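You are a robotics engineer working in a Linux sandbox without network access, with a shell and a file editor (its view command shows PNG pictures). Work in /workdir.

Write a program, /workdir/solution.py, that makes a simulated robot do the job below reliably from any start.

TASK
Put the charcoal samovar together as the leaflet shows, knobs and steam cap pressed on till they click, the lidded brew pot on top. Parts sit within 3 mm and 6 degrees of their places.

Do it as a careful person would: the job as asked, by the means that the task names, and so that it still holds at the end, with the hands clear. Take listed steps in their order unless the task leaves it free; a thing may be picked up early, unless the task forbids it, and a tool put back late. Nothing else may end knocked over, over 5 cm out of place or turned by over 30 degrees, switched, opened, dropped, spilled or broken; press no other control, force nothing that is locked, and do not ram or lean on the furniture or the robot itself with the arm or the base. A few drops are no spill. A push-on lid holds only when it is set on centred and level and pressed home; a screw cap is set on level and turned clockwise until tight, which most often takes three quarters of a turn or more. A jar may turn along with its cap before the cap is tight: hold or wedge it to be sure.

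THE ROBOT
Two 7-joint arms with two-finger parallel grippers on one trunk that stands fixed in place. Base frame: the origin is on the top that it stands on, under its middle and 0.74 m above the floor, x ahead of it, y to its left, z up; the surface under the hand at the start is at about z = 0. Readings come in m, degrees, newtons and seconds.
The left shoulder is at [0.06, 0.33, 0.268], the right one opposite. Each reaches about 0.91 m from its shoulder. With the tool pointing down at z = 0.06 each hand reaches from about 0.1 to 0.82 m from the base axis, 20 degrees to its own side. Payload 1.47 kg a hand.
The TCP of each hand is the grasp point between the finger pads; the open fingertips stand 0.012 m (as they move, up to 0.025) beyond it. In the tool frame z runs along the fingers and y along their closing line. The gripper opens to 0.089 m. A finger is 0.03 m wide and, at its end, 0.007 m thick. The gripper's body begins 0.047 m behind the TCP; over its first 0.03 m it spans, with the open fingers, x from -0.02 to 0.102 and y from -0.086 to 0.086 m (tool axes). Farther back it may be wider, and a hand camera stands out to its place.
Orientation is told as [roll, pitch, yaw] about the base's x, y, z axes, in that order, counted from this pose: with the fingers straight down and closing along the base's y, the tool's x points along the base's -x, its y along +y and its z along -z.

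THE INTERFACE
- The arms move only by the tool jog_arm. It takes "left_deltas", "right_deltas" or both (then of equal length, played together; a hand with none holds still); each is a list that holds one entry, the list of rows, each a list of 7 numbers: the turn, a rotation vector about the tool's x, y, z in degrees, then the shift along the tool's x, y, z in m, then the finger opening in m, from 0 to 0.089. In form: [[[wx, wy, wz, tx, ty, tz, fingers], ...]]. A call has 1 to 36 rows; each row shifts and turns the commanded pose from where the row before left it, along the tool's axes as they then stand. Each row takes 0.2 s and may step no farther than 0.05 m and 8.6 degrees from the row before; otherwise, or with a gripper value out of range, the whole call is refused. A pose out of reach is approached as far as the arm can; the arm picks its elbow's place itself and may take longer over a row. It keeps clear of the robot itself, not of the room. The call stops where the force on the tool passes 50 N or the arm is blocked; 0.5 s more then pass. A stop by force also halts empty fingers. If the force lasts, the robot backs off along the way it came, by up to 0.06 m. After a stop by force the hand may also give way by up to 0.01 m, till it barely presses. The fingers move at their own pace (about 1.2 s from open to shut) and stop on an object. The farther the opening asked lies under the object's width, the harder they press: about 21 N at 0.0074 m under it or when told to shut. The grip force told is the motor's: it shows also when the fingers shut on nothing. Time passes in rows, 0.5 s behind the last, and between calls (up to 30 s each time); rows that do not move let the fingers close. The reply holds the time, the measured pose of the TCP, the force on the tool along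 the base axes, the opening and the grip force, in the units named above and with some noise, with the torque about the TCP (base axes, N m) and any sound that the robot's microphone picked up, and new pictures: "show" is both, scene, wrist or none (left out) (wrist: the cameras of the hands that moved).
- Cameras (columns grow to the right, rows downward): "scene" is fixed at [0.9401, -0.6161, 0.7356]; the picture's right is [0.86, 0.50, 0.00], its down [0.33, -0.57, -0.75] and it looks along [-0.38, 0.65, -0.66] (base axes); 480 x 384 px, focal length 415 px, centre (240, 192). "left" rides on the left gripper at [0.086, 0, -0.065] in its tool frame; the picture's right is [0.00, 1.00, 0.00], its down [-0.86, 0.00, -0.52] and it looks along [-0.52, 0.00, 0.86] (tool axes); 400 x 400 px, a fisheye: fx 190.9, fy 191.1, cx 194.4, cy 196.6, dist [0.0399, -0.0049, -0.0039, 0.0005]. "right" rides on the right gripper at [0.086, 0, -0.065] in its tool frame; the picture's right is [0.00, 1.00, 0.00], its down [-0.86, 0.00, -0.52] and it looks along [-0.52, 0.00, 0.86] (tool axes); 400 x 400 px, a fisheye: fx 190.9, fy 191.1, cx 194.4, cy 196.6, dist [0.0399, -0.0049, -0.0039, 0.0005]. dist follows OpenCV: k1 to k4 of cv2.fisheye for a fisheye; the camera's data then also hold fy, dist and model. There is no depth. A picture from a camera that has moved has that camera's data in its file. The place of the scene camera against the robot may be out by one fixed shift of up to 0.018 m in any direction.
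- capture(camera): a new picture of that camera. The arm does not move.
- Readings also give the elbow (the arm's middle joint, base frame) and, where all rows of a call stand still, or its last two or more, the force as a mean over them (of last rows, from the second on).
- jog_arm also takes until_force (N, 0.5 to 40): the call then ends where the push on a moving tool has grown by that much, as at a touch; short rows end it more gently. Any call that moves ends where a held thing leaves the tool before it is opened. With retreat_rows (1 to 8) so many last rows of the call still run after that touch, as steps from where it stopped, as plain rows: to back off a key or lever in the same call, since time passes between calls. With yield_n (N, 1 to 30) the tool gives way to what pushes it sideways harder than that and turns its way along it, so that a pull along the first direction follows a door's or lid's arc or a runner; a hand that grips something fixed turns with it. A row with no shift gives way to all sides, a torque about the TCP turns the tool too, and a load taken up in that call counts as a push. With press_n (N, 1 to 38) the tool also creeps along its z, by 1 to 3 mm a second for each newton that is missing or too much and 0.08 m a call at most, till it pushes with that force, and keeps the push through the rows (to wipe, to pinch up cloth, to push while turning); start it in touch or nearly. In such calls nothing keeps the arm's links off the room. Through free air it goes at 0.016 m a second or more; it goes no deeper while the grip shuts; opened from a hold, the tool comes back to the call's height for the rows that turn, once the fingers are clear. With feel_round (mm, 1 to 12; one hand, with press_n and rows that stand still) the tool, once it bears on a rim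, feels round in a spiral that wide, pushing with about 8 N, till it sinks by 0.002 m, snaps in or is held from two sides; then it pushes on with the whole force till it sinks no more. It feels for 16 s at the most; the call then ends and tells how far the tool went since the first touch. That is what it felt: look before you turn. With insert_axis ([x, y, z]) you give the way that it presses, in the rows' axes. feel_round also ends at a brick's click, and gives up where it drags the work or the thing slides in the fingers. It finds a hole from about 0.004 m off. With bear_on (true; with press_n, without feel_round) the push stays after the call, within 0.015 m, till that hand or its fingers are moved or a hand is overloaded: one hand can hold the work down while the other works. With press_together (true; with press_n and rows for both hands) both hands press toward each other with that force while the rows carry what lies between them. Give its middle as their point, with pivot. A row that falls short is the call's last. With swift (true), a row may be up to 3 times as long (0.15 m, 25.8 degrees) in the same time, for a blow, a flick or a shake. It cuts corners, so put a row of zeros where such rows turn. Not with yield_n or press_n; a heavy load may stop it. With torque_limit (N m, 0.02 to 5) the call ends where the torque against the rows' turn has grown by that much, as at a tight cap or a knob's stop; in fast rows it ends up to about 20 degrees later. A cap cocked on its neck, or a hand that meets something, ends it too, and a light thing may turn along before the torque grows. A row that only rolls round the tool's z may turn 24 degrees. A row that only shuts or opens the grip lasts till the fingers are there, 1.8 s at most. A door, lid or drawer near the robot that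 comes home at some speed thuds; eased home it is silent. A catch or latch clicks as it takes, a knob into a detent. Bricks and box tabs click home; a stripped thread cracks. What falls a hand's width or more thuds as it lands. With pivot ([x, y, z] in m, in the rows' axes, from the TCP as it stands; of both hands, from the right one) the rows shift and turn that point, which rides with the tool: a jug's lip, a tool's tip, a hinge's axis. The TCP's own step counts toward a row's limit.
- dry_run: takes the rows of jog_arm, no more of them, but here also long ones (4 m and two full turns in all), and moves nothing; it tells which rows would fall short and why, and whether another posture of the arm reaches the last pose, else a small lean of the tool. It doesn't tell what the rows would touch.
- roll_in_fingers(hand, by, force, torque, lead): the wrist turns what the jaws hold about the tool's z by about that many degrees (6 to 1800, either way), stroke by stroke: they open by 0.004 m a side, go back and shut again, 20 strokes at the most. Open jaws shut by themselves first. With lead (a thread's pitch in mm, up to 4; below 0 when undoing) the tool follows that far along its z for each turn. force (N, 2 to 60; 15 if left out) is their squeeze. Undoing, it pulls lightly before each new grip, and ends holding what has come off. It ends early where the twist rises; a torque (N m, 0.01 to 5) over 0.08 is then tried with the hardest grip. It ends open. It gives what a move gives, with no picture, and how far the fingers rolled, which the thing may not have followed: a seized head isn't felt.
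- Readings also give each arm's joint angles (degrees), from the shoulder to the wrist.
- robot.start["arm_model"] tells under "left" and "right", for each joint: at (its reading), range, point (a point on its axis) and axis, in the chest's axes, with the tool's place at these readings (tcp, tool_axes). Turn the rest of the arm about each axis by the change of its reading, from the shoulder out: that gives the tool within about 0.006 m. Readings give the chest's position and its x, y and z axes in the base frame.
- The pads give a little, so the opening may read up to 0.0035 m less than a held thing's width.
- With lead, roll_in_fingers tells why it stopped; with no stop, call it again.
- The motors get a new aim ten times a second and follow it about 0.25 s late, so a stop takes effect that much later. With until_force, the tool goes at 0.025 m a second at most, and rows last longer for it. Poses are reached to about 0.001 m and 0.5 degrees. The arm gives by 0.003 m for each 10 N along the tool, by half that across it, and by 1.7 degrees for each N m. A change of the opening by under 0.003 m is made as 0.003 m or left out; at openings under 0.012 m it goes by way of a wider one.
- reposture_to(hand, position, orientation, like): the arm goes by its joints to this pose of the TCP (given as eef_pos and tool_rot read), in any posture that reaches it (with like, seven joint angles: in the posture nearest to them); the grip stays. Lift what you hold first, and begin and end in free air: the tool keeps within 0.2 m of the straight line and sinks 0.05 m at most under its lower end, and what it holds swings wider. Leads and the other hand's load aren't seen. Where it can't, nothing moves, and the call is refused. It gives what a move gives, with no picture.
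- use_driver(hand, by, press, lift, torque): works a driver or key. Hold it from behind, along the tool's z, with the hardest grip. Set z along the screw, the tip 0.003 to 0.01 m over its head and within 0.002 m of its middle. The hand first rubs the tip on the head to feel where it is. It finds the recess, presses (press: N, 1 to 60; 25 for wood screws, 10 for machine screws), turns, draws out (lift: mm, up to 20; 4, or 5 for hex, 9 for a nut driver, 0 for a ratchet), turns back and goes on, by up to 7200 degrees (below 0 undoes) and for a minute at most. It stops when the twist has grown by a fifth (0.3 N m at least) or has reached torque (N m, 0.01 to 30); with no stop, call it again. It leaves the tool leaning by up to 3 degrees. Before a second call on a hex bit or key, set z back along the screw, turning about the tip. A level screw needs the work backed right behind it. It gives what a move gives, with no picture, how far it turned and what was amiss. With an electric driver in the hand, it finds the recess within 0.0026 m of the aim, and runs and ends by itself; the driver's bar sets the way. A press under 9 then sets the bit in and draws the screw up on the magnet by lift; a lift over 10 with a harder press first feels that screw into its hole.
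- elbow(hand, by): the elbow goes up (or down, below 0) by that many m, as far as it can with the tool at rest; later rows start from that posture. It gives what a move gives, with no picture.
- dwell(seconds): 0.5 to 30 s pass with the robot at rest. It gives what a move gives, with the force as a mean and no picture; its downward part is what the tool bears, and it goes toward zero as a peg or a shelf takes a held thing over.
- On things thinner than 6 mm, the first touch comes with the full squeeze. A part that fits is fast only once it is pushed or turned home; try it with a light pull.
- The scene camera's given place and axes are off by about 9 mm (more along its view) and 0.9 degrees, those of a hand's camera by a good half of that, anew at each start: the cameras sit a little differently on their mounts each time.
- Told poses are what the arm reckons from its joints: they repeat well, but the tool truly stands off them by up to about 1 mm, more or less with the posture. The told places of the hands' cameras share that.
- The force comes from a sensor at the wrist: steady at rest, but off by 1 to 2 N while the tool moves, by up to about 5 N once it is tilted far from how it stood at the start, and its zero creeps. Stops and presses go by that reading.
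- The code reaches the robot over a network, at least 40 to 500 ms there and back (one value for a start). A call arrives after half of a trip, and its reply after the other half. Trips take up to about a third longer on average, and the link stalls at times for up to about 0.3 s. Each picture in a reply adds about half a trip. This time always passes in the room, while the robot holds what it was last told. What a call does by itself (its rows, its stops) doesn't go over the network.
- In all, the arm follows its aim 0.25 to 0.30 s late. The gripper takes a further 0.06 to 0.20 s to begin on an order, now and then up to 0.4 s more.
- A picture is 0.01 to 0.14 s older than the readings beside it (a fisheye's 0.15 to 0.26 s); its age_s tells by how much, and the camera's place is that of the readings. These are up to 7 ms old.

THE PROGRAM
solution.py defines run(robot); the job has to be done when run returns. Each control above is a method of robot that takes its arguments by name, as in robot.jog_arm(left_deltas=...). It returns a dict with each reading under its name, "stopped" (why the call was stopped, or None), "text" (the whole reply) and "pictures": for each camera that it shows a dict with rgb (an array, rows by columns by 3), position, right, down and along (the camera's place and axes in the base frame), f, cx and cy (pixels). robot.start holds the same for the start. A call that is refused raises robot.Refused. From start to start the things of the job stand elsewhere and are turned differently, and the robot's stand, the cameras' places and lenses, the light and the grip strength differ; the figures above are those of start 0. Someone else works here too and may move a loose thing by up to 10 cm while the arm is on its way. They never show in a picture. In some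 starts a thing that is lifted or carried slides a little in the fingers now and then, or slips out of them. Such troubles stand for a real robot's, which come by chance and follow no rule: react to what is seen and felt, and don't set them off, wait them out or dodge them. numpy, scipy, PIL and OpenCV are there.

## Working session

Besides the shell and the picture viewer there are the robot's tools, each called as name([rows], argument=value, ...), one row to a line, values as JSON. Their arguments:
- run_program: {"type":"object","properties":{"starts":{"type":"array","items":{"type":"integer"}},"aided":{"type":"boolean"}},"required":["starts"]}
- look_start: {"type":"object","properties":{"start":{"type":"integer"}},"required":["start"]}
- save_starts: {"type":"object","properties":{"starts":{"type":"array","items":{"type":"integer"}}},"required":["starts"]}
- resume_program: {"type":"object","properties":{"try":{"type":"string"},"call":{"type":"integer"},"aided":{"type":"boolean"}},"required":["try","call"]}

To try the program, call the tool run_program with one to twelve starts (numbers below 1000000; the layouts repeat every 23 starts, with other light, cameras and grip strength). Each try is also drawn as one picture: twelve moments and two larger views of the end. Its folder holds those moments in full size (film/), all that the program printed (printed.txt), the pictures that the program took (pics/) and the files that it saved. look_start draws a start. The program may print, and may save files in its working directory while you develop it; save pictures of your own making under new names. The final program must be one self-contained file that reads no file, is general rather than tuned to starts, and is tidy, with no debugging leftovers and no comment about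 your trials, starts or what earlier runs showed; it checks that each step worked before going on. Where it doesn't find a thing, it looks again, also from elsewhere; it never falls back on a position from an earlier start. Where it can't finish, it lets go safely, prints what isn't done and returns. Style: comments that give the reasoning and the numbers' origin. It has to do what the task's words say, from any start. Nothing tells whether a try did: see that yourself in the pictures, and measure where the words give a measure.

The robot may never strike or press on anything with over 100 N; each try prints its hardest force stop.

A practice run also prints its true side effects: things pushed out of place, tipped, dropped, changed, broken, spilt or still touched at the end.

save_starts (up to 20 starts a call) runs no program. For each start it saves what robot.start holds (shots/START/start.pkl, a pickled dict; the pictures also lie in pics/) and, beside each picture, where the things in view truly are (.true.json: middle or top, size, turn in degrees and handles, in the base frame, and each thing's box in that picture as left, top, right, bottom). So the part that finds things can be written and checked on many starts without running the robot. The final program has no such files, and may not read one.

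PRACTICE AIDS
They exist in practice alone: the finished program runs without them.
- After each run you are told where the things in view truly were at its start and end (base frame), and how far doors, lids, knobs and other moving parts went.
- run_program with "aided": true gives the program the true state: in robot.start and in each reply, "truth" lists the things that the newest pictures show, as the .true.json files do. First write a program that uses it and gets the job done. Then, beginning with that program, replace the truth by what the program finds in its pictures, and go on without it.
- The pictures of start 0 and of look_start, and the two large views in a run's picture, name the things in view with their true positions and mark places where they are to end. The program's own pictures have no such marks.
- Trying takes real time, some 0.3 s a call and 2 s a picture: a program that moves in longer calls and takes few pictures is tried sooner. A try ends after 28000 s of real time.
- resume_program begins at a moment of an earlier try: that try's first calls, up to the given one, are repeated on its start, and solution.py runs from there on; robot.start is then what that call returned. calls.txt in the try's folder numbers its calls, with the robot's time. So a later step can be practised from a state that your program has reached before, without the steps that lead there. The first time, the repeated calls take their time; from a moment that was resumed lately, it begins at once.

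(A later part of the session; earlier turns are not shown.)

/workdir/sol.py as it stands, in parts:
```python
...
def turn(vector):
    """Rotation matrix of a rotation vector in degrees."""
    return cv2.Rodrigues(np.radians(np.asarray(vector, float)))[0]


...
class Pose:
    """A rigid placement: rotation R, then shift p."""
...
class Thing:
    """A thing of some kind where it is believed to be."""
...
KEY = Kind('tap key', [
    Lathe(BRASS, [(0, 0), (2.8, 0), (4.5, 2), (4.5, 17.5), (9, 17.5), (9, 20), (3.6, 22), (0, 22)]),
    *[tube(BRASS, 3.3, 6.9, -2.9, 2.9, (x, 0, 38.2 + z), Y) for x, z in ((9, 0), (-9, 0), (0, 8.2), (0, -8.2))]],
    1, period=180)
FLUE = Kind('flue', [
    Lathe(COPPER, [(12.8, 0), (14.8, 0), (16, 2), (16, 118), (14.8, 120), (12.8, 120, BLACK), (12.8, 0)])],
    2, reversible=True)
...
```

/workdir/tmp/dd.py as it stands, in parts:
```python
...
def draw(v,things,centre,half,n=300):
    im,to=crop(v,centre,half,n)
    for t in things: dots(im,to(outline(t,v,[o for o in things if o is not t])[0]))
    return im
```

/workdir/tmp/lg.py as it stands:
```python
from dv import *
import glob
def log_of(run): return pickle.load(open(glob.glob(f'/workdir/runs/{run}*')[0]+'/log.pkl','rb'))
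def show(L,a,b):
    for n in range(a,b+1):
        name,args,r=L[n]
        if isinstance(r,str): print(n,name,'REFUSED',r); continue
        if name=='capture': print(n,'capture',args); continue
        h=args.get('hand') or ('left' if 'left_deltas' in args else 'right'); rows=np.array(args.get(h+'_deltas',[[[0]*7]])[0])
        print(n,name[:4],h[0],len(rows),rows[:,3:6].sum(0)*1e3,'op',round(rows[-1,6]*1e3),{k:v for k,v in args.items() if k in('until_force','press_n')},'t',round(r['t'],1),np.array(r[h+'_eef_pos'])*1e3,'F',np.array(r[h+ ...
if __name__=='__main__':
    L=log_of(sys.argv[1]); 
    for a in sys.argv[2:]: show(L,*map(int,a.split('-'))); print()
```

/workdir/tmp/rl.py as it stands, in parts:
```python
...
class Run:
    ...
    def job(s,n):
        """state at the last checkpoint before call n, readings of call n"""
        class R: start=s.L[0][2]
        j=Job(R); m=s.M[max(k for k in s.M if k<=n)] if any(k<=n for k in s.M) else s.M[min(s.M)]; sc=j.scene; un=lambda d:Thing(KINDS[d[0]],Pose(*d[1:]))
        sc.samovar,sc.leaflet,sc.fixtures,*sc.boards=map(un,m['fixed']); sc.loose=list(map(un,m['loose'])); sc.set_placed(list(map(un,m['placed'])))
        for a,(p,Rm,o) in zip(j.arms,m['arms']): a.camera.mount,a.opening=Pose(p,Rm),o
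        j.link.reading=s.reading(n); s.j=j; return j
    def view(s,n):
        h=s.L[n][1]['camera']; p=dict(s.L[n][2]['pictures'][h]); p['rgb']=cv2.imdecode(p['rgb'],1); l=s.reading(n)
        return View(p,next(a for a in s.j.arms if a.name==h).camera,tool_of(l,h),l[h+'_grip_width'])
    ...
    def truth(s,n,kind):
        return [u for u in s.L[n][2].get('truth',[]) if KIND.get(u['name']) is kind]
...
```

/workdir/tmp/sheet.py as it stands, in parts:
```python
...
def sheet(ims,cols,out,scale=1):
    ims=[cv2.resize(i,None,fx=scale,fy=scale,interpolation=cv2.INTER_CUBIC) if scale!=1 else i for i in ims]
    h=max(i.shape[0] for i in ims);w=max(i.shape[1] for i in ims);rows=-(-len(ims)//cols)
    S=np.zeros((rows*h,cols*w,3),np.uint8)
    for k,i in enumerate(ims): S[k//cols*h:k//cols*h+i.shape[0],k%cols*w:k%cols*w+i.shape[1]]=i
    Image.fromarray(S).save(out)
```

run_program(starts=[39], aided=true)

```text
start 39: the program ran to its end; ended at 1550 s after 754 calls; force stops 0; side effects: none; picture: runs/017_start39/film.png
truly, at the start (base frame, m): charcoal samovar middle [0.544, -0.084, 0.075], turned -81.0 degrees; copper flue middle [0.351, -0.467, 0.015], turned 90.0 degrees; ring lid middle [0.456, 0.114, 0.026], turned -159.0 degrees; tap key middle [0.571, -0.409, 0.037], turned -31.0 degrees; wooden grip middle [0.627, -0.494, 0.019], turned -87.0 degrees; wooden grip middle [0.599, -0.27, 0.019], turned 159.0 degrees; samovar crown middle [0.577, 0.304, 0.027], turned 125.0 degrees; little brew pot middle [0.674, 0.112, 0.036], turned -173.0 degrees; brew pot lid middle [0.654, 0.242, 0.023], turned 9.0 degrees; black lid knob middle [0.397, -0.327, 0.009], turned 59.0 degrees; black lid knob middle [0.559, -0.224, 0.011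], turned 89.0 degrees; steam cap middle [0.505, -0.339, 0.019], turned -18.0 degrees; samovar leaflet middle [0.213, -0.059, 0.133], turned 91.0 degrees; drying board middle [0.543, 0.187, 0.005], turned 89.0 degrees
truly, at the end (base frame, m): charcoal samovar middle [0.544, -0.084, 0.075], turned -81.0 degrees; ring lid middle [0.573, -0.079, 0.159], turned -80.0 degrees; tap key middle [0.485, -0.093, 0.099], turned -81.0 degrees; wooden grip middle [0.559, 0.007, 0.126], turned -81.0 degrees; wooden grip middle [0.587, -0.166, 0.126], turned -81.0 degrees; samovar crown middle [0.573, -0.079, 0.192], turned 73.0 degrees; little brew pot middle [0.573, -0.078, 0.225], turned -80.0 degrees; brew pot lid middle [0.573, -0.078, 0.257], turned -101.0 degrees; black lid knob middle [0.566, -0.04, 0.167], turned -6.0 degrees; black lid knob middle [0.581, -0.119, 0.167], turned 55.0 degrees; steam cap middle [0.613, -0.072, 0.165], turned 1.0 degrees; gilt-rimmed glass middle [0.338, 0.485, 0.051], turned 90.0 degrees; gilt-rimmed glass middle [0.338, 0.605, 0.051], turned 90.0 degrees; glass holder middle [0.422, 0.458, 0.038], turned 90.0 degrees; glass board middle [0.38, 0.52, 0.005], turned 90.0 degrees; glass holder middle [0.422, 0.578, 0.038], turned 90.0 degrees
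] d[-0.4  0.4  0. ] yaw0.0
[ 668  1371s]   load share 0.60 moved [-0.   0.2  0. ] [0.1 0.  0. ] d[ 0.2  0.7 -0.1] tilt 0.2/0
[ 668  1371s]   track True [[0.65, 1254.73], [0.55, 119.21]] d[-0.5  0.7  0. ] yaw0.0
[ 670  1376s]     touch 3 short by [ 0.8 -0.1  5.4] F [-0.1 -0.3  0.2]
[ 677  1387s]   track True [[0.64, 2360.25], [0.52, 304.91]] d[-0.1  0.6  0. ] yaw-0.0
[ 677  1387s]   sits True [-0.2 -0.   0.3] deg 0.3 d[-0.6  1.   0.3] tilt 0.3/0
[ 677  1387s] DONE crown cpu 86
[ 677  1387s] -- step 9 brew pot
[ 689  1419s] examine brew pot [673.1 112.5  36. ] merit 0.79 d[-0.9  0.5  0. ] yaw0.5
[ 689  1419s] plan brew pot seat left cost 0.0 lean 0 0 w 58.0 open 78 70 gcost 0.00
[ 697  1441s]   taken w 58.0 grip 27.3 hover d[-1.7  0.6  0. ] yaw0.4
[ 701  1448s]   load share 0.70 moved [ 2.1 -0.5 -0.4] [-0.2 -0.   0.3] d[-0.2 -0.   0.1] tilt 0.4/0 yaw0.4
[ 701  1448s]   track True [[0.67, 972.24], [0.68, 65.38]] d[-0.4  1.   0. ] yaw-0.1
[ 704  1452s]   load share 0.70 moved [-0.5  0.1 -0. ] [0.2 0.1 0.3] d[-0.6  0.   0.2] tilt 0.2/0 yaw0.1
[ 704  1452s]   track True [[0.66, 917.63], [0.67, 66.44]] d[-0.  1.  0.] yaw-0.0
[ 706  1457s]     touch 3 short by [-0.  -0.   5.4] F [ 0.5 -0.5 -0.2]
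[ 713  1469s]   track True [[0.64, 2101.47], [0.52, 236.89]] d[-0.2  0.3  0. ] yaw-0.1
[ 713  1469s]   sits True [-0.5 -0.4  0.7] deg 0.1 d[-1.1  0.1  0.7] tilt 0.1/0 yaw-0.5
[ 713  1469s] DONE brew pot cpu 90
[ 713  1469s] -- step 10 pot lid
[ 724  1495s] examine pot lid [653.  243.1  23.5] merit 0.83 d[-1.   1.1  0.5] tilt 0.2/0
[ 724  1495s] plan pot lid seat left cost 0.3 lean 10 10 w 13.6 open 34 26 gcost 0.00
[ 735  1511s]   taken w 14.0 grip 28.2 hover d[-1.3  0.9  0.5] tilt 0.2/0
[ 739  1520s]   load share 0.65 moved [-1.  -0.2 -0.4] [ 0.   1.3 -0. ] d[-0.2  1.3  0.5] tilt 1.2/0
[ 739  1520s]   track True [[0.75, 1093.3], [0.66, 64.68]] d[0.3 0.7 0. ] yaw0.1
[ 742  1523s]   load share 0.58 moved [-0.4  0.   0.2] [-0.   0.9 -0. ] d[-0.3  1.3  0. ] tilt 1.1/1
[ 742  1523s]   track True [[0.74, 1100.63], [0.73, 71.1]] d[0.2 0.8 0. ] yaw0.0
[ 746  1530s]     touch 3 short by [0.2 0.2 5.6] F [ 0.  -0.1  0.1]
[ 753  1544s]   track True [[0.63, 2706.13], [0.56, 192.41]] d[-0.2  0.4  0. ] yaw-0.0
[ 753  1544s]   sits True [0.5 1.  0.2] deg 0.5 d[-0.1 -0.1  0.2] tilt 0.5/0
[ 753  1544s] DONE pot lid cpu 95
[ 754  1550s] END {'reposture_to': array([150. , 406.7, 466.5]), 'capture': array([151. ,  93.3,   0. ]), 'jog_arm': array([ 453. , 1072.9, 1083.8])} pictures 151 cpu 95
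```

```bash
cd /workdir; cut -c1-170 runs/017_start39/printed.txt | head -190; cat tmp/pt.out
```

```text
[  23    28s] calibrated left [1.8 1.  0.8] [ 0.3  0.1 -0.2] [[0.69, 5833.34], [0.64, 1068.56]] d[-0.5  0.8  0. ] yaw0.1
[  46    60s] calibrated right [-1.2  0.2 -2.5] [-0.2  0.2  0.3] [[0.61, 5823.85], [0.5, 1033.64]] d[ 0.5 -0.6 -0. ] yaw-0.1
[  46    60s]    samovar [572.5 -80.2  75. ] tilt 0 yaw -81
[  46    60s]    leaflet [211.1 -59.9 132.5] tilt 0 yaw 91
[  46    60s]    holders and rails [ 562.7 -383.4   19.5] tilt 0 yaw 91
[  46    60s]    board [ 562.7 -383.4    5. ] tilt 0 yaw 91
[  46    60s]    board [542.9 187.5   5. ] tilt 0 yaw 89
[  46    60s]    ring lid [456.1 114.4  25.5] tilt 0 yaw -114
[  46    60s]    flue [ 350.2 -469.6   12.4] tilt 91 yaw 90
[  46    60s]    brew pot [673.4 112.2  35.3] tilt 0 yaw -173
[  46    60s]    crown [576.6 305.4  25.8] tilt 0 yaw 10
[  46    60s]    pot lid [653.5 243.2  22. ] tilt 1 yaw 22
[  46    60s]    tap key [ 571.7 -410.7   35.4] tilt 2 yaw 149
[  46    60s]    wooden grip [ 599.6 -270.9   17.8] tilt 92 yaw 158
[  46    60s]    wooden grip [ 627.3 -495.7   17.5] tilt 94 yaw 89
[  46    60s]    lid knob [ 399.4 -326.8    8.5] tilt 85 yaw 101
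[  46    60s]    lid knob [ 559.  -224.1    9.1] tilt 176 yaw 8
[  46    60s]    steam cap [ 505.9 -339.    17.6] tilt 8 yaw -2
[  46    60s] -- step 0 wooden grip
[  57   104s] examine wooden grip [ 599.2 -271.2   17.9] merit 0.63 d[ 0.2 -1.2 -1.1] yaw-0.6 tilt -1.3
[  57   104s] plan wooden grip seat right cost 1.1 lean 1 15 w 18.000000000000004 open 38 30 gcost 0.10
[  68   125s]   taken w 17.7 grip 28.0 hover d[ 0.6 -1.  -1.1] yaw-0.5 tilt -1.3
[  72   133s]   load share 0.66 moved [-0.5  0.1  0.1] [-0.  -0.9  0. ] d[-0.3 -0.4 -0.9] yaw-0.6 tilt 0.8
[  72   133s]   track True [[0.61, 1031.57], [0.54, 182.56]] d[ 0.8 -0.6 -0. ] yaw-0.0
[  74   136s]   load share 0.71 moved [-0.5  0.2  0.3] [-0.   0.4  0. ] d[-1.4 -0.3 -1.9] yaw-0.2 tilt -0.3
[  74   136s]   track True [[0.61, 954.12], [0.56, 185.63]] d[ 0.7 -0.7 -0. ] yaw0.0
[  78   143s]     touch 3 short by [-0.5  0.3  3.7] F [-0.3  0.6  0.9]
[  89   158s]   track False [[0.53, 1415.77], [0.32, 272.28]] d[ 0.7 -0.7 -0. ] yaw0.0
[  96   168s] REFOUND [572.4 -80.2   0. ] [[0.62, 3403.81], [0.48, 584.88]] d[ 0.4 -0.8  0. ] yaw0.3
[  96   168s]   sits True [-0.3  0.7 -0.3] deg 0.3 d[ 0.3  0.3 -0.7] yaw0.6 tilt -0.2
[  96   168s] DONE wooden grip cpu 26
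[  96   168s] -- step 1 wooden grip
[ 107   187s] examine wooden grip [ 627.5 -494.6   19. ] merit 0.58 d[ 0.5 -0.6  0. ] yaw-0.5 tilt 0.0
[ 107   187s] plan wooden grip seat right cost 0.6 lean 0 15 w 18.000000000000004 open 38 30 gcost 0.10
[ 115   203s]   taken w 17.7 grip 28.3 hover d[ 0.6 -0.4  0. ] yaw-0.5 tilt 0.0
[ 119   209s]   load share 0.64 moved [-0.1  0.2  0.6] [0.  1.5 0. ] d[ 0.2  0.  -0.6] yaw-0.2 tilt 1.1
[ 119   209s]   track True [[0.63, 1066.97], [0.55, 177.66]] d[ 0.7 -0.9  0. ] yaw0.0
[ 121   212s]   load share 0.70 moved [-0.3  0.3  0.2] [0.  0.7 0. ] d[ 0.6 -1.2 -0.2] yaw0.4 tilt 1.0
[ 121   212s]   track True [[0.59, 994.54], [0.54, 179.97]] d[ 0.4 -1.7  0. ] yaw0.1
[ 125   219s]     touch 3 short by [0.  0.5 5.8] F [0.1 0.  0.4]
[ 136   236s]   track True [[0.64, 1548.92], [0.56, 224.74]] d[ 0.7 -1.2  0. ] yaw0.0
[ 136   236s]   sits True [ 0.1 -0.4  0.6] deg 1.3 d[ 0.6 -1.   0.2] yaw-0.1 tilt 1.3
[ 136   236s] DONE wooden grip cpu 27
[ 136   236s] -- step 2 tap key
[ 144   252s] examine tap key [ 571.7 -409.7   36.6] merit 0.53 d[ 0.7 -0.7 -0.4] yaw0.9
[ 144   252s] plan tap key seat right cost 0.5 lean 0 0 w 31.8 open 52 44 gcost 0.50
[ 150   262s]   taken w 32.0 grip 28.0 hover d[ 0.3 -1.2 -0.4] yaw1.9
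[ 154   268s]   load share 0.52 moved [-0.9  0.4  1. ] [-0.1 -0.5  0. ] d[ 0.2 -0.2 -1.1] tilt 0.2/1 yaw1.3
[ 154   268s]   track True [[0.65, 1239.9], [0.52, 169.94]] d[ 0.8 -1.   0. ] yaw0.2
[ 156   274s]   load share 0.60 moved [-0.8  0.4  0.7] [-0.2 -0.2  0. ] d[-1.3 -0.7 -2.1] tilt 0.5/1 yaw1.3
[ 156   274s]   track True [[0.53, 820.85], [0.58, 81.48]] d[ 1.  -1.1  0. ] yaw0.1
[ 159   278s]     touch 3 short by [-0.3  0.1 19.1] F [-0.4  0.3  0. ]
Trying again: the tap key met no seat.
[ 164   292s]   load share 0.65 moved [-1.8  0.   0.2] [-0.3 -1.5  0. ] d[ 0.9 -2.9 -2.5] tilt 1.4/2 yaw1.0
[ 166   298s]     touch 3 short by [ 0.7 -0.1  5.8] F [ 0.3 -0.2  0.3]
[ 168   301s]   put aside [ 568.4 -304.4   34.4] tilt 0
[ 168   301s] -- step 2 tap key
[ 181   325s] examine tap key [ 568.  -303.    36.6] merit 0.65 d[ 1.  -1.  -0.4] yaw0.6
[ 181   325s] plan tap key seat right cost 0.5 lean 0 0 w 31.8 open 52 44 gcost 0.50
[ 189   342s]   taken w 32.0 grip 27.8 hover d[ 0.7 -0.9 -0.4] yaw0.6
[ 193   348s]   load share 0.49 moved [-0.6  0.4  1.2] [-0.1 -0.5  0. ] d[ 0.  -0.3 -1.1] tilt 0.4/1 yaw0.1
[ 193   348s]   track True [[0.67, 1237.11], [0.56, 172.35]] d[ 0.8 -1.1  0. ] yaw0.2
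[ 196   354s]   load share 0.58 moved [-1.4  0.2  0.8] [-0.1 -0.8 -0. ] d[-2.  -0.7 -1.7] tilt 0.9/1 yaw0.6
[ 196   354s]   track True [[0.51, 817.6], [0.57, 80.43]] d[ 0.8 -1.1  0. ] yaw0.1
[ 200   360s]     touch 3 short by [ 1.1 -0.2 20.2] F [ 0.5 -0.3  0.8]
[ 205   366s]     touch 3 short by [ 0.3  0.9 20.4] F [0.3 0.  0.7]
[ 210   372s]     touch 3 short by [-0.8 -0.1 19.6] F [ 0.  -0.2  0.1]
[ 211   375s]     touch 8 short by [-0.1 -0.2  2.9] F [-0.4 -1.1  0.3]
[ 222   399s]   track True [[0.51, 1148.28], [0.4, 224.53]] d[ 0.8 -0.3  0. ] yaw-0.3
[ 222   399s]   sits True [-0.9  0.6 -1. ] deg 2.5 d[ 1.3 -0.4 -0.9] tilt 2.4/0 yaw0.4
[ 222   399s] DONE tap key cpu 32
[ 222   399s] -- step 3 flue
[ 230   413s] examine flue [ 351.  -467.9   15.2] merit 0.58 d[ 0.  -0.9  0.2] tilt 90.2/90
[ 230   413s] plan flue ASIDE tilt 0 right cost 2.3 lean 33 60 w 32.0 open 52 44 gcost 0.75
[ 238   430s]   taken w 32.0 grip 28.4 hover d[-0.5 -1.   0.2] tilt 90.2/90
[ 242   444s]   load share 0.40 moved [-0.3 -0.  -0.4] [ 0.2 -1.   0. ] d[ 0.5 -0.1  0. ] tilt 1.2/179
[ 244   449s]     touch 3 short by [ 0.6 -0.   8.8] F [0.7 0.  0.6]
[ 246   452s]   put aside [ 562.7 -417.4   70.8] tilt 0
[ 246   452s] -- step 3 flue
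[ 255   467s] examine flue [ 562.6 -417.    70. ] merit 0.65 d[ 0.6 -1.   0. ] tilt 0.0/180
[ 255   467s] plan flue seat right cost 0.2 lean 0 0 w 32.0 open 52 44 gcost 0.20
[ 263   481s]   taken w 32.0 grip 27.4 hover d[ 0.7 -0.4  0. ] tilt 0.0/180
[ 267   490s]   load share 0.67 moved [-1.6  0.   0.9] [0.2 0.6 0. ] d[ 1.6 -0.8 -1.5] tilt 0.6/180
[ 267   490s]   track True [[0.63, 1306.97], [0.5, 94.06]] d[0.2 0.1 0. ] yaw-0.5
[ 270   496s]   load share 0.43 moved [ 1.3 -0.1  1.5] [-0.3  2.7 -0. ] d[ 0.3  0.4 -2.4] tilt 2.6/179
[ 270   496s]   track True [[0.61, 1302.3], [0.49, 131.73]] d[ 0.4 -0.1  0. ] yaw-0.5
[ 274   504s]     touch 3 short by [ 0.7 -0.2  2.6] F [0.8 0.  0.7]
[ 282   518s]   track True [[0.6, 2434.71], [0.5, 357.97]] d[ 0.6 -0.6  0. ] yaw-0.2
[ 282   518s]   sits True [ 0.8  0.3 -0.6] deg 0.4 d[ 0.1 -1.  -0.2] tilt 0.4/180
[ 282   518s] DONE flue cpu 38
[ 282   518s] -- step 4 ring lid
[ 295   552s] examine ring lid [455.8 114.8  26. ] merit 0.74 d[-0.2  0.8  0. ] yaw0.6
[ 295   552s] plan ring lid seat right cost 0.1 lean 0 0 w 43.2 open 63 55 gcost 0.00
[ 304   576s]   taken w 42.8 grip 27.9 hover d[ 1.4 -0.4  0. ] yaw0.6
[ 305   578s] HEARD thud
Trying again: the ring lid slipped out of the fingers.
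[ 305   578s] -- step 4 ring lid
[ 319   611s] examine ring lid [457.7 114.9  26. ] merit 0.74 d[-0.3  0.9  0. ] yaw-0.4
[ 319   611s] plan ring lid seat right cost 0.1 lean 0 0 w 43.2 open 63 55 gcost 0.00
[ 331   638s]   taken w 42.8 grip 27.5 hover d[ 1.1 -0.3  0. ] yaw-0.2
[ 335   645s]   load share 0.70 moved [-0.7  0.2 -0.7] [ 0.2  0.1 -0.2] d[ 0.8 -0.3  0.7] tilt 0.2/0 yaw0.1
[ 335   645s]   track True [[0.57, 899.31], [0.51, 66.96]] d[ 0.6 -0.1  0. ] yaw-0.4
[ 337   648s]   load share 0.66 moved [-0.  -0.1  0.6] [ 0.2 -0.   0.1] d[ 1.  -0.5  0.3] tilt 0.3/0 yaw0.5
[ 337   648s]   track True [[0.59, 826.79], [0.58, 72.52]] d[0.6 0.1 0. ] yaw-0.4
[ 341   658s]     touch 3 short by [0.4 0.6 4.9] F [ 0.2 -0.3  1. ]
[ 355   679s]   track True [[0.54, 3232.92], [0.42, 528.46]] d[ 0.4 -0.5  0. ] yaw-0.4
[ 355   679s]   sits True [-0.7  0.6  0. ] deg 0.7 d[ 1.  -0.5  0. ] tilt 0.4/0 yaw1.2
[ 355   679s] DONE ring lid cpu 50
[ 355   679s] -- step 5 steam cap
[ 367   709s] examine steam cap [ 505.7 -339.8   18.8] merit 0.65 d[ 0.7 -0.8 -0.2]
[ 367   709s] plan steam cap seat right cost 0.4 lean 10 10 w 16.8 open 37 29 gcost 0.00
[ 375   728s]   taken w 16.8 grip 28.0 hover d[ 0.8 -0.6 -0.2]
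[ 379   736s]   load share 0.74 moved [-0.7  0.1  1. ] [-0.   1.2  0. ] d[ 0.4  0.  -1.1] tilt 1.2/0
[ 379   736s]   track True [[0.55, 986.65], [0.38, 163.05]] d[ 0.5 -0.4  0. ] yaw-0.5
[ 382   740s]   load share 0.57 moved [-0.5 -0.  -0.2] [-0.  -0.4  0. ] d[-1.  -0.4 -0.8] tilt 0.4/1
[ 382   740s]   track True [[0.54, 1037.92], [0.34, 142.36]] d[ 1.4 -0.4  0. ] yaw-0.4
[ 386   746s]     touch 3 short by [-0.8  0.7  9.3] F [0.4 0.1 0.2]
[ 387   748s]     touch 8 short by [-0.6 -0.2  5.2] F [-1.2 -0.3  1.3]
[ 395   763s]     touch 3 short by [ 0.2 -0.4  5.5] F [0.3 0.  1.1]
[ 399   767s] HEARD snap
[ 400   769s]      press [616.4 -73.  199.7] [0.3 0.  1.1] stopped in row 11 (right hand): the force on the tool changed by as much as was asked; the commanded pose now l
[ 400   769s]      press [616.5 -73.  199.6] [ 0.  -0.2  5.3] 
[ 400   769s]      press [616.3 -72.8 199.4] [ 0.3 -0.6  9.1] 
[ 400   769s]      press [616.2 -73.8 199. ] [ 1.3  0.3 11.6] 
[ 400   769s]      press [615.6 -73.2 198.2] [-0.1 -0.7 16.7] 
[ 400   769s]      press [616.8 -72.4 199.3] [ 0.2 -0.1  0.2] 
[ 401   770s] DONE steam cap cpu 55
[ 401   770s] -- step 6 lid knob
[ 414   804s] examine lid knob [ 559.6 -224.9   10.5] merit 0.80 d[ 0.6 -0.9 -0.5] tilt 180.0/180
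[ 414   804s] plan lid knob ASIDE tilt 119 right cost 1.7 lean 30 30 w 17.2 open 37 29 gcost 0.50
[ 423   829s]   taken w 16.8 grip 28.0 hover d[ 0.5 -0.5 -0.5] tilt 180.0/180
[ 427   844s]   load share 0.70 moved [ 0.5 -0.   1.1] [-0.  -0.4 -0. ] d[-0.1 -0.9 -0.6] tilt 120.3/120
[ 429   849s]     touch 3 short by [0.1 0.1 7.9] F [0.3 0.  0.3]
[ 431   853s]   put aside [ 568.9 -423.7   21.6] tilt 120
[ 431   853s] -- step 6 lid knob
[ 444   876s] examine lid knob [ 398.4 -327.     9.1] merit 0.71 d[ 1.4 -0.   0.1] tilt 86.6/84
[ 444   876s] plan lid knob ASIDE tilt 85 right cost 0.4 lean 3 5 w 19.6 open 40 32 gcost 0.00
[ 452   895s]   taken w 19.1 grip 27.9 hover d[ 1.3 -0.5  0.1] tilt 86.6/84
Trying again: the lid knob slipped out of the fingers.
[ 455   903s] -- step 6 lid knob
[ 468   938s] examine lid knob [ 555.4 -329.6   19.4] merit 0.00 d[-43.6  10.4  -1.6] tilt 90.1/160
[ 468   938s] SOUGHT lid knob [ 599.9 -340.5   20.9]
[ 480   966s] examine lid knob [ 599.8 -340.3   20.8] merit 0.83 d[ 0.8 -0.3 -0.2] tilt 161.8/160
[ 480   966s] plan lid knob ASIDE tilt 119 right cost 1.5 lean 26 20 w 17.2 open 37 29 gcost 0.50
[ 488   988s]   taken w 16.8 grip 27.0 hover d[ 1.4  0.3 -0.2] tilt 161.8/160
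[ 492   998s]   load share 0.67 moved [ 1.4 -0.  -0. ] [0.  4.4 0. ] d[ 0.3 -0.7  0.4] tilt 124.4/124
[ 494  1003s]     touch 3 short by [0.2 0.6 7.9] F [ 0.4 -0.3  0.4]
[ 496  1006s]   put aside [ 537.5 -303.7   21.8] tilt 120
[ 496  1006s] -- step 6 lid knob
[ 509  1044s] examine lid knob [ 541.7 -312.4   19.6] merit 0.77 d[ 0.7 -0.4 -0.4] tilt 79.3/81
[ 509  1044s] plan lid knob ASIDE tilt 14 right cost 1.8 lean 29 35 w 19.6 open 40 32 gcost 0.24
[ 518  1071s]   taken w 19.6 grip 28.3 hover d[ 1.  -0.5 -0.4] tilt 79.3/81
[ 522  1083s]   load share 0.65 moved [-2.3 -0.1  1.6] [0.  0.5 0. ] d[-0.6  2.1 -0.8] tilt 15.2/16
[ 524  1088s]     touch 3 short by [ 0.2 -1.4  8.5] F [ 0.5 -0.2 -0.1]
[ 526  1092s]   put aside [ 599.6 -469.9   22.6] tilt 14
[ 526  1092s] -- step 6 lid knob
[ 539  1112s] examine lid knob [ 573.5 -413.5   19.3] merit 0.76 d[ 0.5 -0.5 -0.7] tilt 81.5/81
[ 539  1112s] plan lid knob ASIDE tilt 14 right cost 2.1 lean 41 25 w 19.6 open 40 32 gcost 0.40
[ 550  1137s]   taken w 19.1 grip 27.9 hover d[ 0.4  0.3 -0.7] tilt 81.5/81
[ 554  1147s]   load share 0.96 moved [-0.4  0.1 -0.2] [ 0.  -0.4  0. ] d[ 0.5 -0.3  0.2] tilt 15.0/14
[ 556  1153s]     touch 3 short by [ 0.5 -0.   7.5] F [ 0.1 -0.1  0.5]
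[ 558  1156s]   put aside [ 568.3 -333.9   21.6] tilt 14
[ 558  1156s] -- step 6 lid knob
[ 571  1189s] examine lid knob [ 569.9 -337.3   19.6] merit 0.86 d[ 0.9 -0.3 -1.4] tilt 1.2/0
[ 571  1189s] plan lid knob seat right cost 0.2 lean 1 0 w 19.6 open 40 32 gcost 0.00
[ 579  1211s]   taken w 19.1 grip 28.1 hover d[ 1.2 -0.7 -1.4] tilt 1.2/0
[ 583  1217s]   load share 0.85 moved [-0.3  0.2  0.2] [-0.  0.  0.] d[ 0.2 -1.7 -1.1] tilt 0.1/1
[ 583  1217s]   track True [[0.53, 1138.49], [0.54, 66.3]] d[ 0.8 -0.3  0. ] yaw-0.4
[ 586  1222s]   load share 0.73 moved [ 0.2  0.2 -0.2] [-0.   0.5 -0. ] d[ 0.5 -0.9 -0.5] tilt 0.4/1
[ 586  1222s]   track True [[0.54, 939.77], [0.47, 41.31]] d[ 1.3 -0.5  0. ] yaw-0.2
[ 590  1228s]     touch 3 short by [-0.2 -0.2  8.4] F [ 0.2 -1.3  0.8]
[ 591  1229s] HEARD snap
[ 591  1229s]     touch 8 short by [-0.1  0.1  7.5] F [ 0.3  0.2 -1.1]
[ 594  1233s]     touch 3 short by [-0.3 -0.8  9.3] F [ 0.3  0.  -1.4]
[ 595  1235s]     touch 8 short by [ 0.1 -1.5  2.8] F [0.  0.1 0.1]
[ 597  1238s] DONE lid knob cpu 78
[ 597  1238s] -- step 7 lid knob
[ 609  1262s] examine lid knob [ 601.8 -476.3   19.7] merit 0.85 d[ 0.8 -1.3 -1.3] tilt 0.9/0
[ 609  1262s] plan lid knob seat right cost 0.1 lean 1 0 w 19.6 open 40 32 gcost 0.00
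[ 620  1284s]   taken w 19.6 grip 27.7 hover d[ 0.7 -1.4 -1.3] tilt 0.9/0
[ 624  1294s]   load share 0.89 moved [ 0.8 -0.1  0.4] [-0.  -0.4  0. ] d[ 0.8  0.2 -1.7] tilt 0.7/1
[ 624  1294s]   track True [[0.59, 1144.1], [0.5, 71.6]] d[ 1.1 -0.9  0. ] yaw-0.1
[ 626  1297s]   load share 0.74 moved [-0.   0.1 -0.7] [-0.  -0.3 -0. ] d[ 0.3 -0.1 -1.1] tilt 0.4/1
[ 626  1297s]   track True [[0.58, 931.5], [0.42, 43.94]] d[ 1.3 -0.8  0. ] yaw-0.2
[ 630  1304s]     touch 3 short by [-0.2  0.3  4.8] F [ 0.2 -0.1  0.7]
[ 637  1320s]     touch 3 short by [0.3 0.7 5.2] F [0.1 0.1 1.3]
[ 641  1324s] HEARD snap
[ 642  1326s]      press [568.6 -37.  203.2] [0.1 0.1 1.3] stopped in row 11 (right hand): the force on the tool changed by as much as was asked; the commanded pose now l
[ 642  1326s]      press [568.4 -37.2 202.9] [0.3 0.2 5.2] 
[ 642  1326s]      press [568.4 -37.1 202.8] [-0.1  0.4 10. ] 
0 OK [0.48 0.  ] grip:r3.2/10/10 grip:r2.9/40/42  key:r0.5/0/0 flue:r0.2/0/0  lid:l0.1/0/0  cap:r0.4/0/0 P10 knob:r0.2/0/0 P10 R>knob:r3.3/41/25/t15 knob:r0.2/0/0 P10 rown:l0.0/0/0  pot:l0.0/0/0  lid:l0.0/0/0
1 OK [ 0.6  -0.06] grip:r0.4/0/15 grip:r0.8/0/0  key:r0.5/0/0 R>flue:r1.8/40/50/t180 flue:r0.2/0/0  lid:l0.2/0/0  cap:r0.4/0/0 P10 knob:r0.3/0/0 P10 R>knob:r3.0/44/25/t15 knob:r0.1/0/0 P10 rown:l0.1/0/0  pot:l0.1/0/0  lid:l0.3/10/10
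2 OK [0.58 0.03] grip:r1.3/0/15 grip:r1.9/0/0  key:l1.3/17/50 flue:r0.2/0/0  lid:l0.1/0/0  cap:r0.4/0/0 P10 knob:r0.1/0/0 P10 knob:r0.2/0/0 P10 rown:l0.1/23/0  pot:l0.0/0/0  lid:l0.8/15/20
3 OK [ 0.61 -0.05] grip:r0.7/0/15 R>grip:r0.9/20/20/t90 grip:r0.6/10/18  key:r0.6/10/10 flue:r0.2/0/0  lid:r0.1/0/0 R> cap:r1.5/30/30/t120 R> cap:r2.1/43/23/t17  cap:r0.4/0/0 P10 knob:r0.1/0/0 P10 knob:r0.9/10/10 P10 rown:l0.1/0/0  pot:l0.1/10/10  lid:l0.3/10/10
4 OK [0.56 0.07] grip:r2.0/0/0 grip:r0.7/0/15  key:l0.5/0/0 flue:l0.2/0/0  lid:l0.2/0/0  cap:r0.4/0/0 P10 knob:l0.2/0/0 P10 knob:r0.2/0/0 P10 rown:l0.3/16/10  pot:l0.0/0/0  lid:l0.0/0/0
5 OK [0.57 0.09] grip:r0.8/10/10 R>grip:l1.8/0/0/t90E grip:r0.3/0/15  key:r0.5/0/0 flue:r0.4/0/0  lid:l0.1/0/0  cap:r0.8/10/10 P10 R>knob:l3.4/20/23/t120 R>knob:r4.8/43/25/t15 knob:l0.1/0/0 P10 knob:r0.2/0/0 P10 rown:l0.0/0/0  pot:l0.0/0/0  lid:l0.0/0/0
6 OK [ 0.57 -0.03] R>grip:r1.6/0/0/t90 grip:r0.4/0/15 grip:r0.7/0/15  key:r0.6/10/10 flue:r0.2/0/0  lid:l0.1/0/0  cap:r0.4/0/0 P10 knob:r0.3/0/0 P10 knob:r0.9/10/10 P10 rown:l0.1/20/0  pot:l0.0/0/0  lid:l0.0/0/0
7 OK [ 0.53 -0.05] grip:r5.6/10/5E grip:r3.3/0/0E R> key:r1.1/6/15/t85  key:r1.9/35/50 flue:r0.2/0/0  lid:l0.3/10/10  cap:r0.4/10/10 P10 knob:r0.2/0/0 P10 knob:r0.1/0/0 P10 rown:l0.1/0/0  pot:l0.0/0/0  lid:l0.0/0/0
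8 OK [0.62 0.02] grip:r0.4/0/15 grip:r1.1/18/10  key:r0.6/0/0 flue:r0.3/0/0  lid:l0.1/13/0  cap:r0.8/10/10 P10 knob:r0.7/0/0 P10 knob:r0.4/10/10 P10 rown:l0.1/0/0  pot:l0.0/0/0  lid:l0.4/27/10
9 OK [ 0.61 -0.04] grip:r0.6/10/18 grip:r1.0/0/0  key:r0.5/0/0 flue:r0.2/0/0  lid:l0.2/10/10  cap:r0.6/0/0 P10 R>knob:r1.6/31/15/t85 R>knob:r1.9/45/26/t15 knob:r0.2/0/0 P10 knob:r0.2/0/0 P10 rown:l0.1/0/0  pot:l0.1/0/0  lid:l0.3/10/10
10 OK [ 0.51 -0.08] grip:r0.9/0/15 grip:r0.5/0/15  key:r0.5/0/0 flue:r0.2/0/0  lid:l0.2/11/0  cap:r0.4/0/0 P10 knob:r0.1/0/0 P10 knob:r0.4/10/10 P10 rown:l0.1/19/0  pot:l0.0/0/0  lid:l0.0/0/0
11 OK [0.5  0.04] grip:r3.4/30/41 grip:l0.7/0/15  key:l0.5/0/0 flue:r0.2/0/0  lid:l0.1/0/0  cap:r0.4/0/0 P10 knob:l1.0/10/10 P10 knob:r0.7/0/0 P10 rown:l0.2/0/0  pot:l0.0/0/0  lid:l0.0/0/0
12 OK [0.49 0.08] grip:l0.7/0/15 grip:r0.7/0/15  key:r1.3/20/20 flue:r0.2/0/0  lid:l0.2/0/0  cap:l0.4/0/0 P10 R>knob:r3.1/42/25/t15 knob:l0.1/0/0 P10 knob:r0.2/0/0 P10 rown:l0.4/6/20  pot:l0.0/0/0  lid:l0.0/0/0
13 OK [ 0.65 -0.02] grip:r5.4/0/15E grip:r0.7/0/15  key:r0.5/0/0 flue:r0.4/10/10  lid:l0.2/10/10  cap:r0.8/10/10 P10 knob:r0.4/10/10 P10 knob:r0.2/0/0 P10 rown:l0.5/12/20  pot:r0.1/0/0  lid:l0.3/10/10
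14 OK [ 0.54 -0.02] grip:r0.6/10/18 grip:r0.7/0/15  key:r0.5/0/0 flue:r0.3/0/0  lid:l0.1/0/0  cap:r0.4/0/0 P10 knob:r0.1/0/0 P10 knob:r0.2/0/0 P10 rown:l0.0/0/0  pot:l0.0/0/0  lid:l0.7/28/10
15 OK [ 0.63 -0.01] grip:r1.8/10/10 grip:r4.4/10/10  key:r0.5/0/0 flue:r0.3/0/0  lid:r0.1/10/0  cap:r0.7/10/10 P10 knob:r0.3/0/0 P10 knob:r0.2/0/0 P10 rown:l0.5/2/20  pot:l0.0/0/0  lid:l0.3/19/10
16 OK [ 0.57 -0.08] grip:r0.7/0/15 grip:r0.6/0/15  key:r0.5/0/0 R>flue:r2.0/33/60/t180 flue:r0.2/0/0  lid:r0.1/0/0  cap:r0.4/10/10 P10 R>knob:r1.7/30/30/t120 R>knob:r2.1/12/7/t85E R>knob:r2.2/45/25/t15 R>knob:r2.3/43/25/t15 knob:r0.1/0/0 P10 knob:r0.1/0/0 P10 rown:l0.0/0/0  pot:l0.0/0/0  lid:l0.3/10/10
17 OK [0.49 0.02] grip:r0.9/0/15 grip:r0.6/10/18  key:r0.5/0/0 R>flue:l2.0/33/60/t0 flue:l0.2/0/0  lid:l0.1/0/0  cap:l0.4/0/0 P10 knob:r0.1/0/0 P10 R>knob:r1.8/44/25/t15 knob:r0.2/0/0 P10 rown:l0.0/0/0  pot:l0.0/0/0  lid:l0.0/0/0
18 OK [0.56 0.02] grip:r3.6/10/5E grip:r0.7/0/15  key:r0.5/0/0 flue:r0.2/0/0  lid:l0.3/0/0  cap:r0.4/0/0 P10 knob:l0.1/0/0 P10 R>knob:r3.0/14/58/t15 knob:r0.2/0/0 P10 rown:l0.2/0/0  pot:l0.0/0/0  lid:l0.0/0/0
19 OK [0.59 0.05] grip:r0.9/10/10 grip:r1.9/0/15  key:l0.5/0/0 R>flue:l1.2/38/40/t0 flue:r0.2/0/0  lid:l0.1/0/0  cap:l0.4/0/0 P10 R>knob:r3.9/32/35/t15 knob:l0.1/0/0 P10 knob:r0.2/0/0 P10 rown:l0.1/0/0  pot:l0.0/0/0  lid:l0.0/0/0
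20 OK [ 0.55 -0.01] grip:r0.7/0/15 grip:r1.8/10/18  key:r0.5/0/0 flue:r0.2/0/0  lid:l0.1/12/0  cap:r0.4/0/0 P10 R>knob:r4.2/42/25/t15 knob:r0.2/0/0 P10 knob:r0.2/0/0 P10 rown:l0.1/0/0  pot:l0.0/0/0  lid:l0.0/0/0
21 OK [ 0.49 -0.06] grip:r1.3/10/18 grip:r1.9/0/0  key:r0.5/0/0 R>flue:r2.2/40/50/t180 flue:r0.2/0/0  lid:r0.1/0/0 R> cap:r0.2/6/5/t85 R> cap:r2.1/45/23/t17  cap:r0.4/0/0 P10 knob:r0.2/0/0 P10 knob:r0.1/0/0 P10 rown:l0.2/10/10  pot:l0.0/0/0  lid:l0.0/0/0
22 OK [ 0.47 -0.05] grip:r2.0/0/15 grip:r0.4/0/15  key:r0.5/0/0 flue:r0.2/0/0  lid:l0.1/11/0  cap:r0.5/10/10 P10 knob:r0.2/0/0 P10 knob:r0.1/0/0 P10 rown:l0.1/0/0  pot:l0.0/0/0  lid:l0.0/0/0
```

View /workdir/runs/017_start39/film.png

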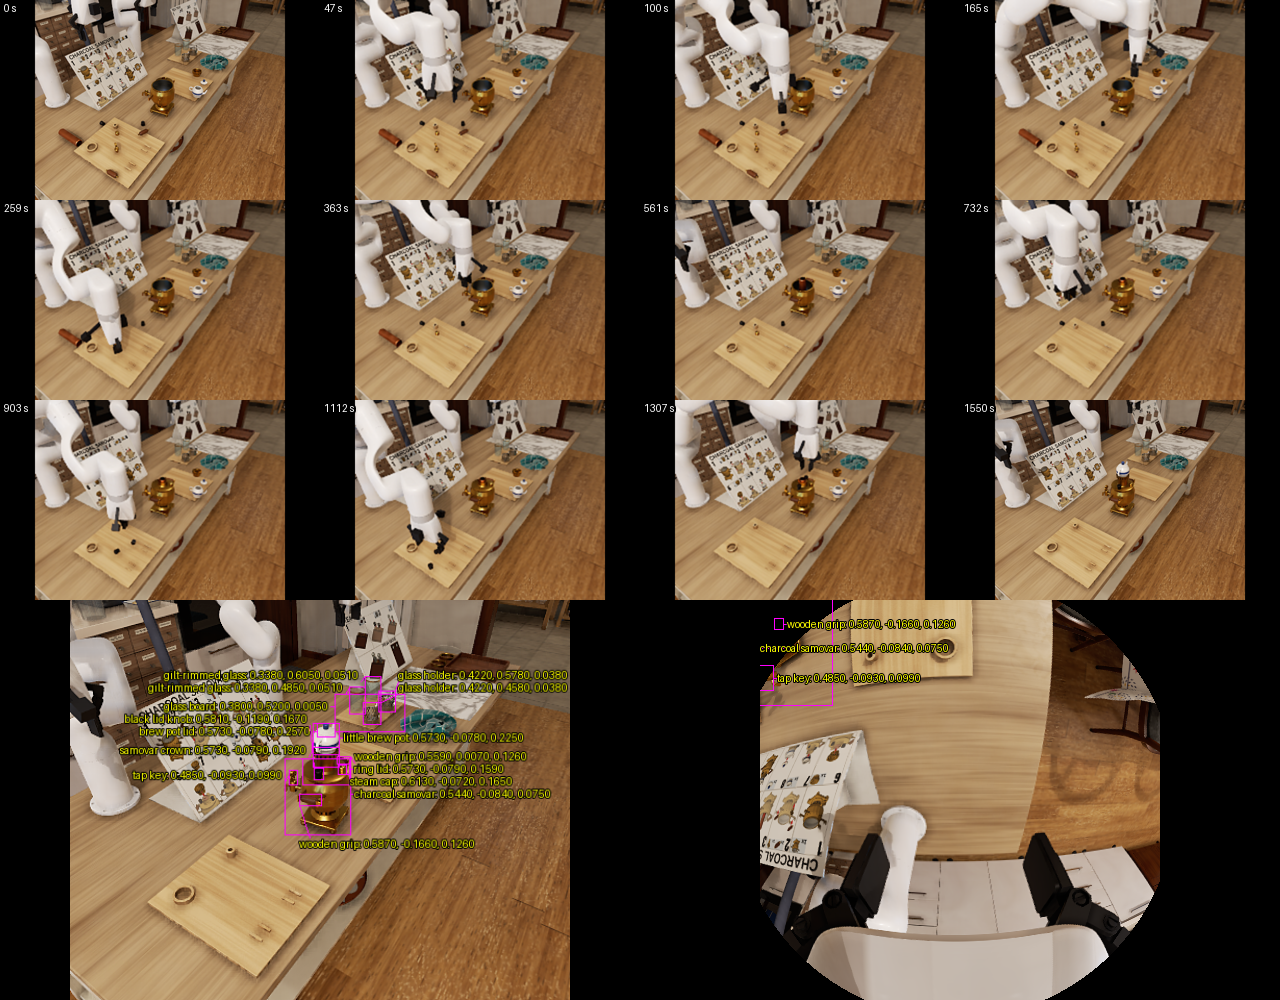

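```bash
cd /workdir && ./py tmp/lg.py 017 157-163 451-456 587-597 | cut -c1-190; cat > tmp/v2.py <<'E'
from rl import *
ims=[]
for run,ns,K in (('017',(154,156,196),KEY),('017',(267,270),FLUE),('016',(245,),FLUE)):
  r=Run(run)
  for n in ns:
    j=r.job(n); v=r.view(n); u=r.truth(n,K)[0]; c=np.array(u['centre'])
    R=turn(Z*u['yaw']); t=Thing(K,Pose(c-K.middle,R))
    ims+= [draw(v,[t,j.scene.assembly],c,.04 if K is KEY else .06,420)]
sheet(ims,3,'tmp/a.png')
E
./py tmp/v2.py
```

```text
157 jog_ r 2 [ 1.31 -0.74  1.74] op 0 {} t 275.3 [487.9 -93.8 152.6] F [ 0.2  0.  -0.5] w 32.0  None
158 jog_ r 2 [ 0.09 -0.13  0.53] op 0 {} t 276.3 [487.8 -93.8 152.3] F [ 0.2  0.1 -0.3] w 32.0  None
159 jog_ r 15 [-0.18  0.03 27.23] op 0 {'until_force': 3} t 278.1 [487.7 -93.6 144.2] F [-0.4  0.3  0. ] w 32.0  stopped in row 6 (right hand): the force on the tool changed by as much as wa
160 jog_ r 11 [ 0.02  0.2  19.13] op 0 {'until_force': 8} t 280.9 [487.8 -93.1 127.8] F [-4.5 -2.   5.4] w 32.0  None
161 jog_ r 8 [  0.87  -0.35 -99.77] op 0 {} t 283.3 [488.2 -94.2 225.2] F [ 0.4 -0.1 -0.5] w 32.0  None
162 repo r 1 [0. 0. 0.] op 0 {} t 286.3 [ 567.3 -302.7  227.5] F [ 0.3  0.  -0.3] w 32.0  None
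163 jog_ r 14 [ -1.51   0.46 124.92] op 0 {'until_force': 7} t 292.1 [ 566.1 -302.2  102.7] F [ 0.4  0.1 -0.4] w 32.0  None

451 jog_ r 1 [0. 0. 0.] op 0 {} t 893.1 [ 393.8 -328.1   26.8] F [ 0.4 -0.1 -0.1] w 19.1  None
452 jog_ r 5 [ -1.48   0.   -24.96] op 0 {} t 894.7 [ 394.1 -328.2   52.3] F [ 0.6 -0.1 -0.1] w 19.1  None
453 jog_ r 10 [  -7.41    0.   -124.78] op 0 {} t 897.5 [ 394.1 -328.1  177.3] F [0.5 0.  0. ] w 19.1  None
454 repo r 1 [0. 0. 0.] op 0 {} t 899.4 [ 550.9 -330.8  176.6] F [ 0.5 -0.3 -0.6] w 19.1  None
455 jog_ r 12 [  8.72   0.22 104.42] op 0 {'until_force': 7} t 903.3 [ 550.9 -329.8   98.1] F [ 0.5 -0.2  0.1] w 0.0  stopped in row 9 (right hand): the held thing left the tool; the command
456 jog_ r 4 [ -6.6    0.4  -76.99] op 0 {} t 904.9 [ 551.1 -329.5  175.6] F [ 0.4  0.  -0.2] w 0.0  None

587 jog_ r 2 [ 0.24 -0.07  2.53] op 0 {} t 1223.7 [ 580.5 -118.8  202.5] F [0.4 0.1 0. ] w 19.1  None
588 jog_ r 2 [ 0.22 -0.58 -0.67] op 0 {} t 1224.8 [ 579.5 -119.2  203.4] F [0.5 0.2 0.1] w 19.1  None
589 jog_ r 2 [0.46 0.47 0.22] op 0 {} t 1225.8 [ 580.1 -118.4  203.4] F [0.5 0.1 0.1] w 19.1  None
590 jog_ r 10 [-0.15 -0.24 16.73] op 0 {'until_force': 3} t 1227.7 [ 579.7 -118.9  195.1] F [ 0.2 -1.3  0.8] w 19.1  stopped in row 6 (right hand): the force on the tool changed by as much a
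591 jog_ r 6 [0.28 0.22 8.42] op 0 {'until_force': 8} t 1229.3 [ 579.8 -118.6  194.2] F [ 0.3  0.2 -1.1] w 19.1 snap stopped in row 5 (right hand): the force on the tool changed by as much a
592 jog_ r 3 [-0.09 -0.   -8.97] op 0 {} t 1230.5 [ 580.2 -118.4  203. ] F [ 0.4  0.2 -1.7] w 19.1  None
593 jog_ r 2 [ 0.31  1.06 -0.18] op 0 {} t 1231.6 [ 581.1 -118.   203.5] F [ 0.1  0.1 -1.3] w 19.1  None
594 jog_ r 10 [ 0.18  0.15 16.82] op 0 {'until_force': 3} t 1233.3 [ 580.9 -118.7  196. ] F [ 0.3  0.  -1.4] w 19.1  stopped in row 6 (right hand): the force on the tool changed by as much a
595 jog_ r 6 [0.83 0.43 9.32] op 0 {'until_force': 8} t 1235.3 [ 581.3 -119.4  189.5] F [0.  0.1 0.1] w 19.1  stopped in row 6 (right hand): the force on the tool changed by as much as was a
596 jog_ r 1 [0. 0. 0.] op 31 {} t 1236.3 [ 581.3 -119.3  189.5] F [0.4 0.2 0.3] w 30.8  None
597 jog_ r 7 [  0.  -0. -45.] op 31 {} t 1238.4 [ 580.8 -119.8  234.4] F [0.5 0.2 0.3] w 30.8  None
```

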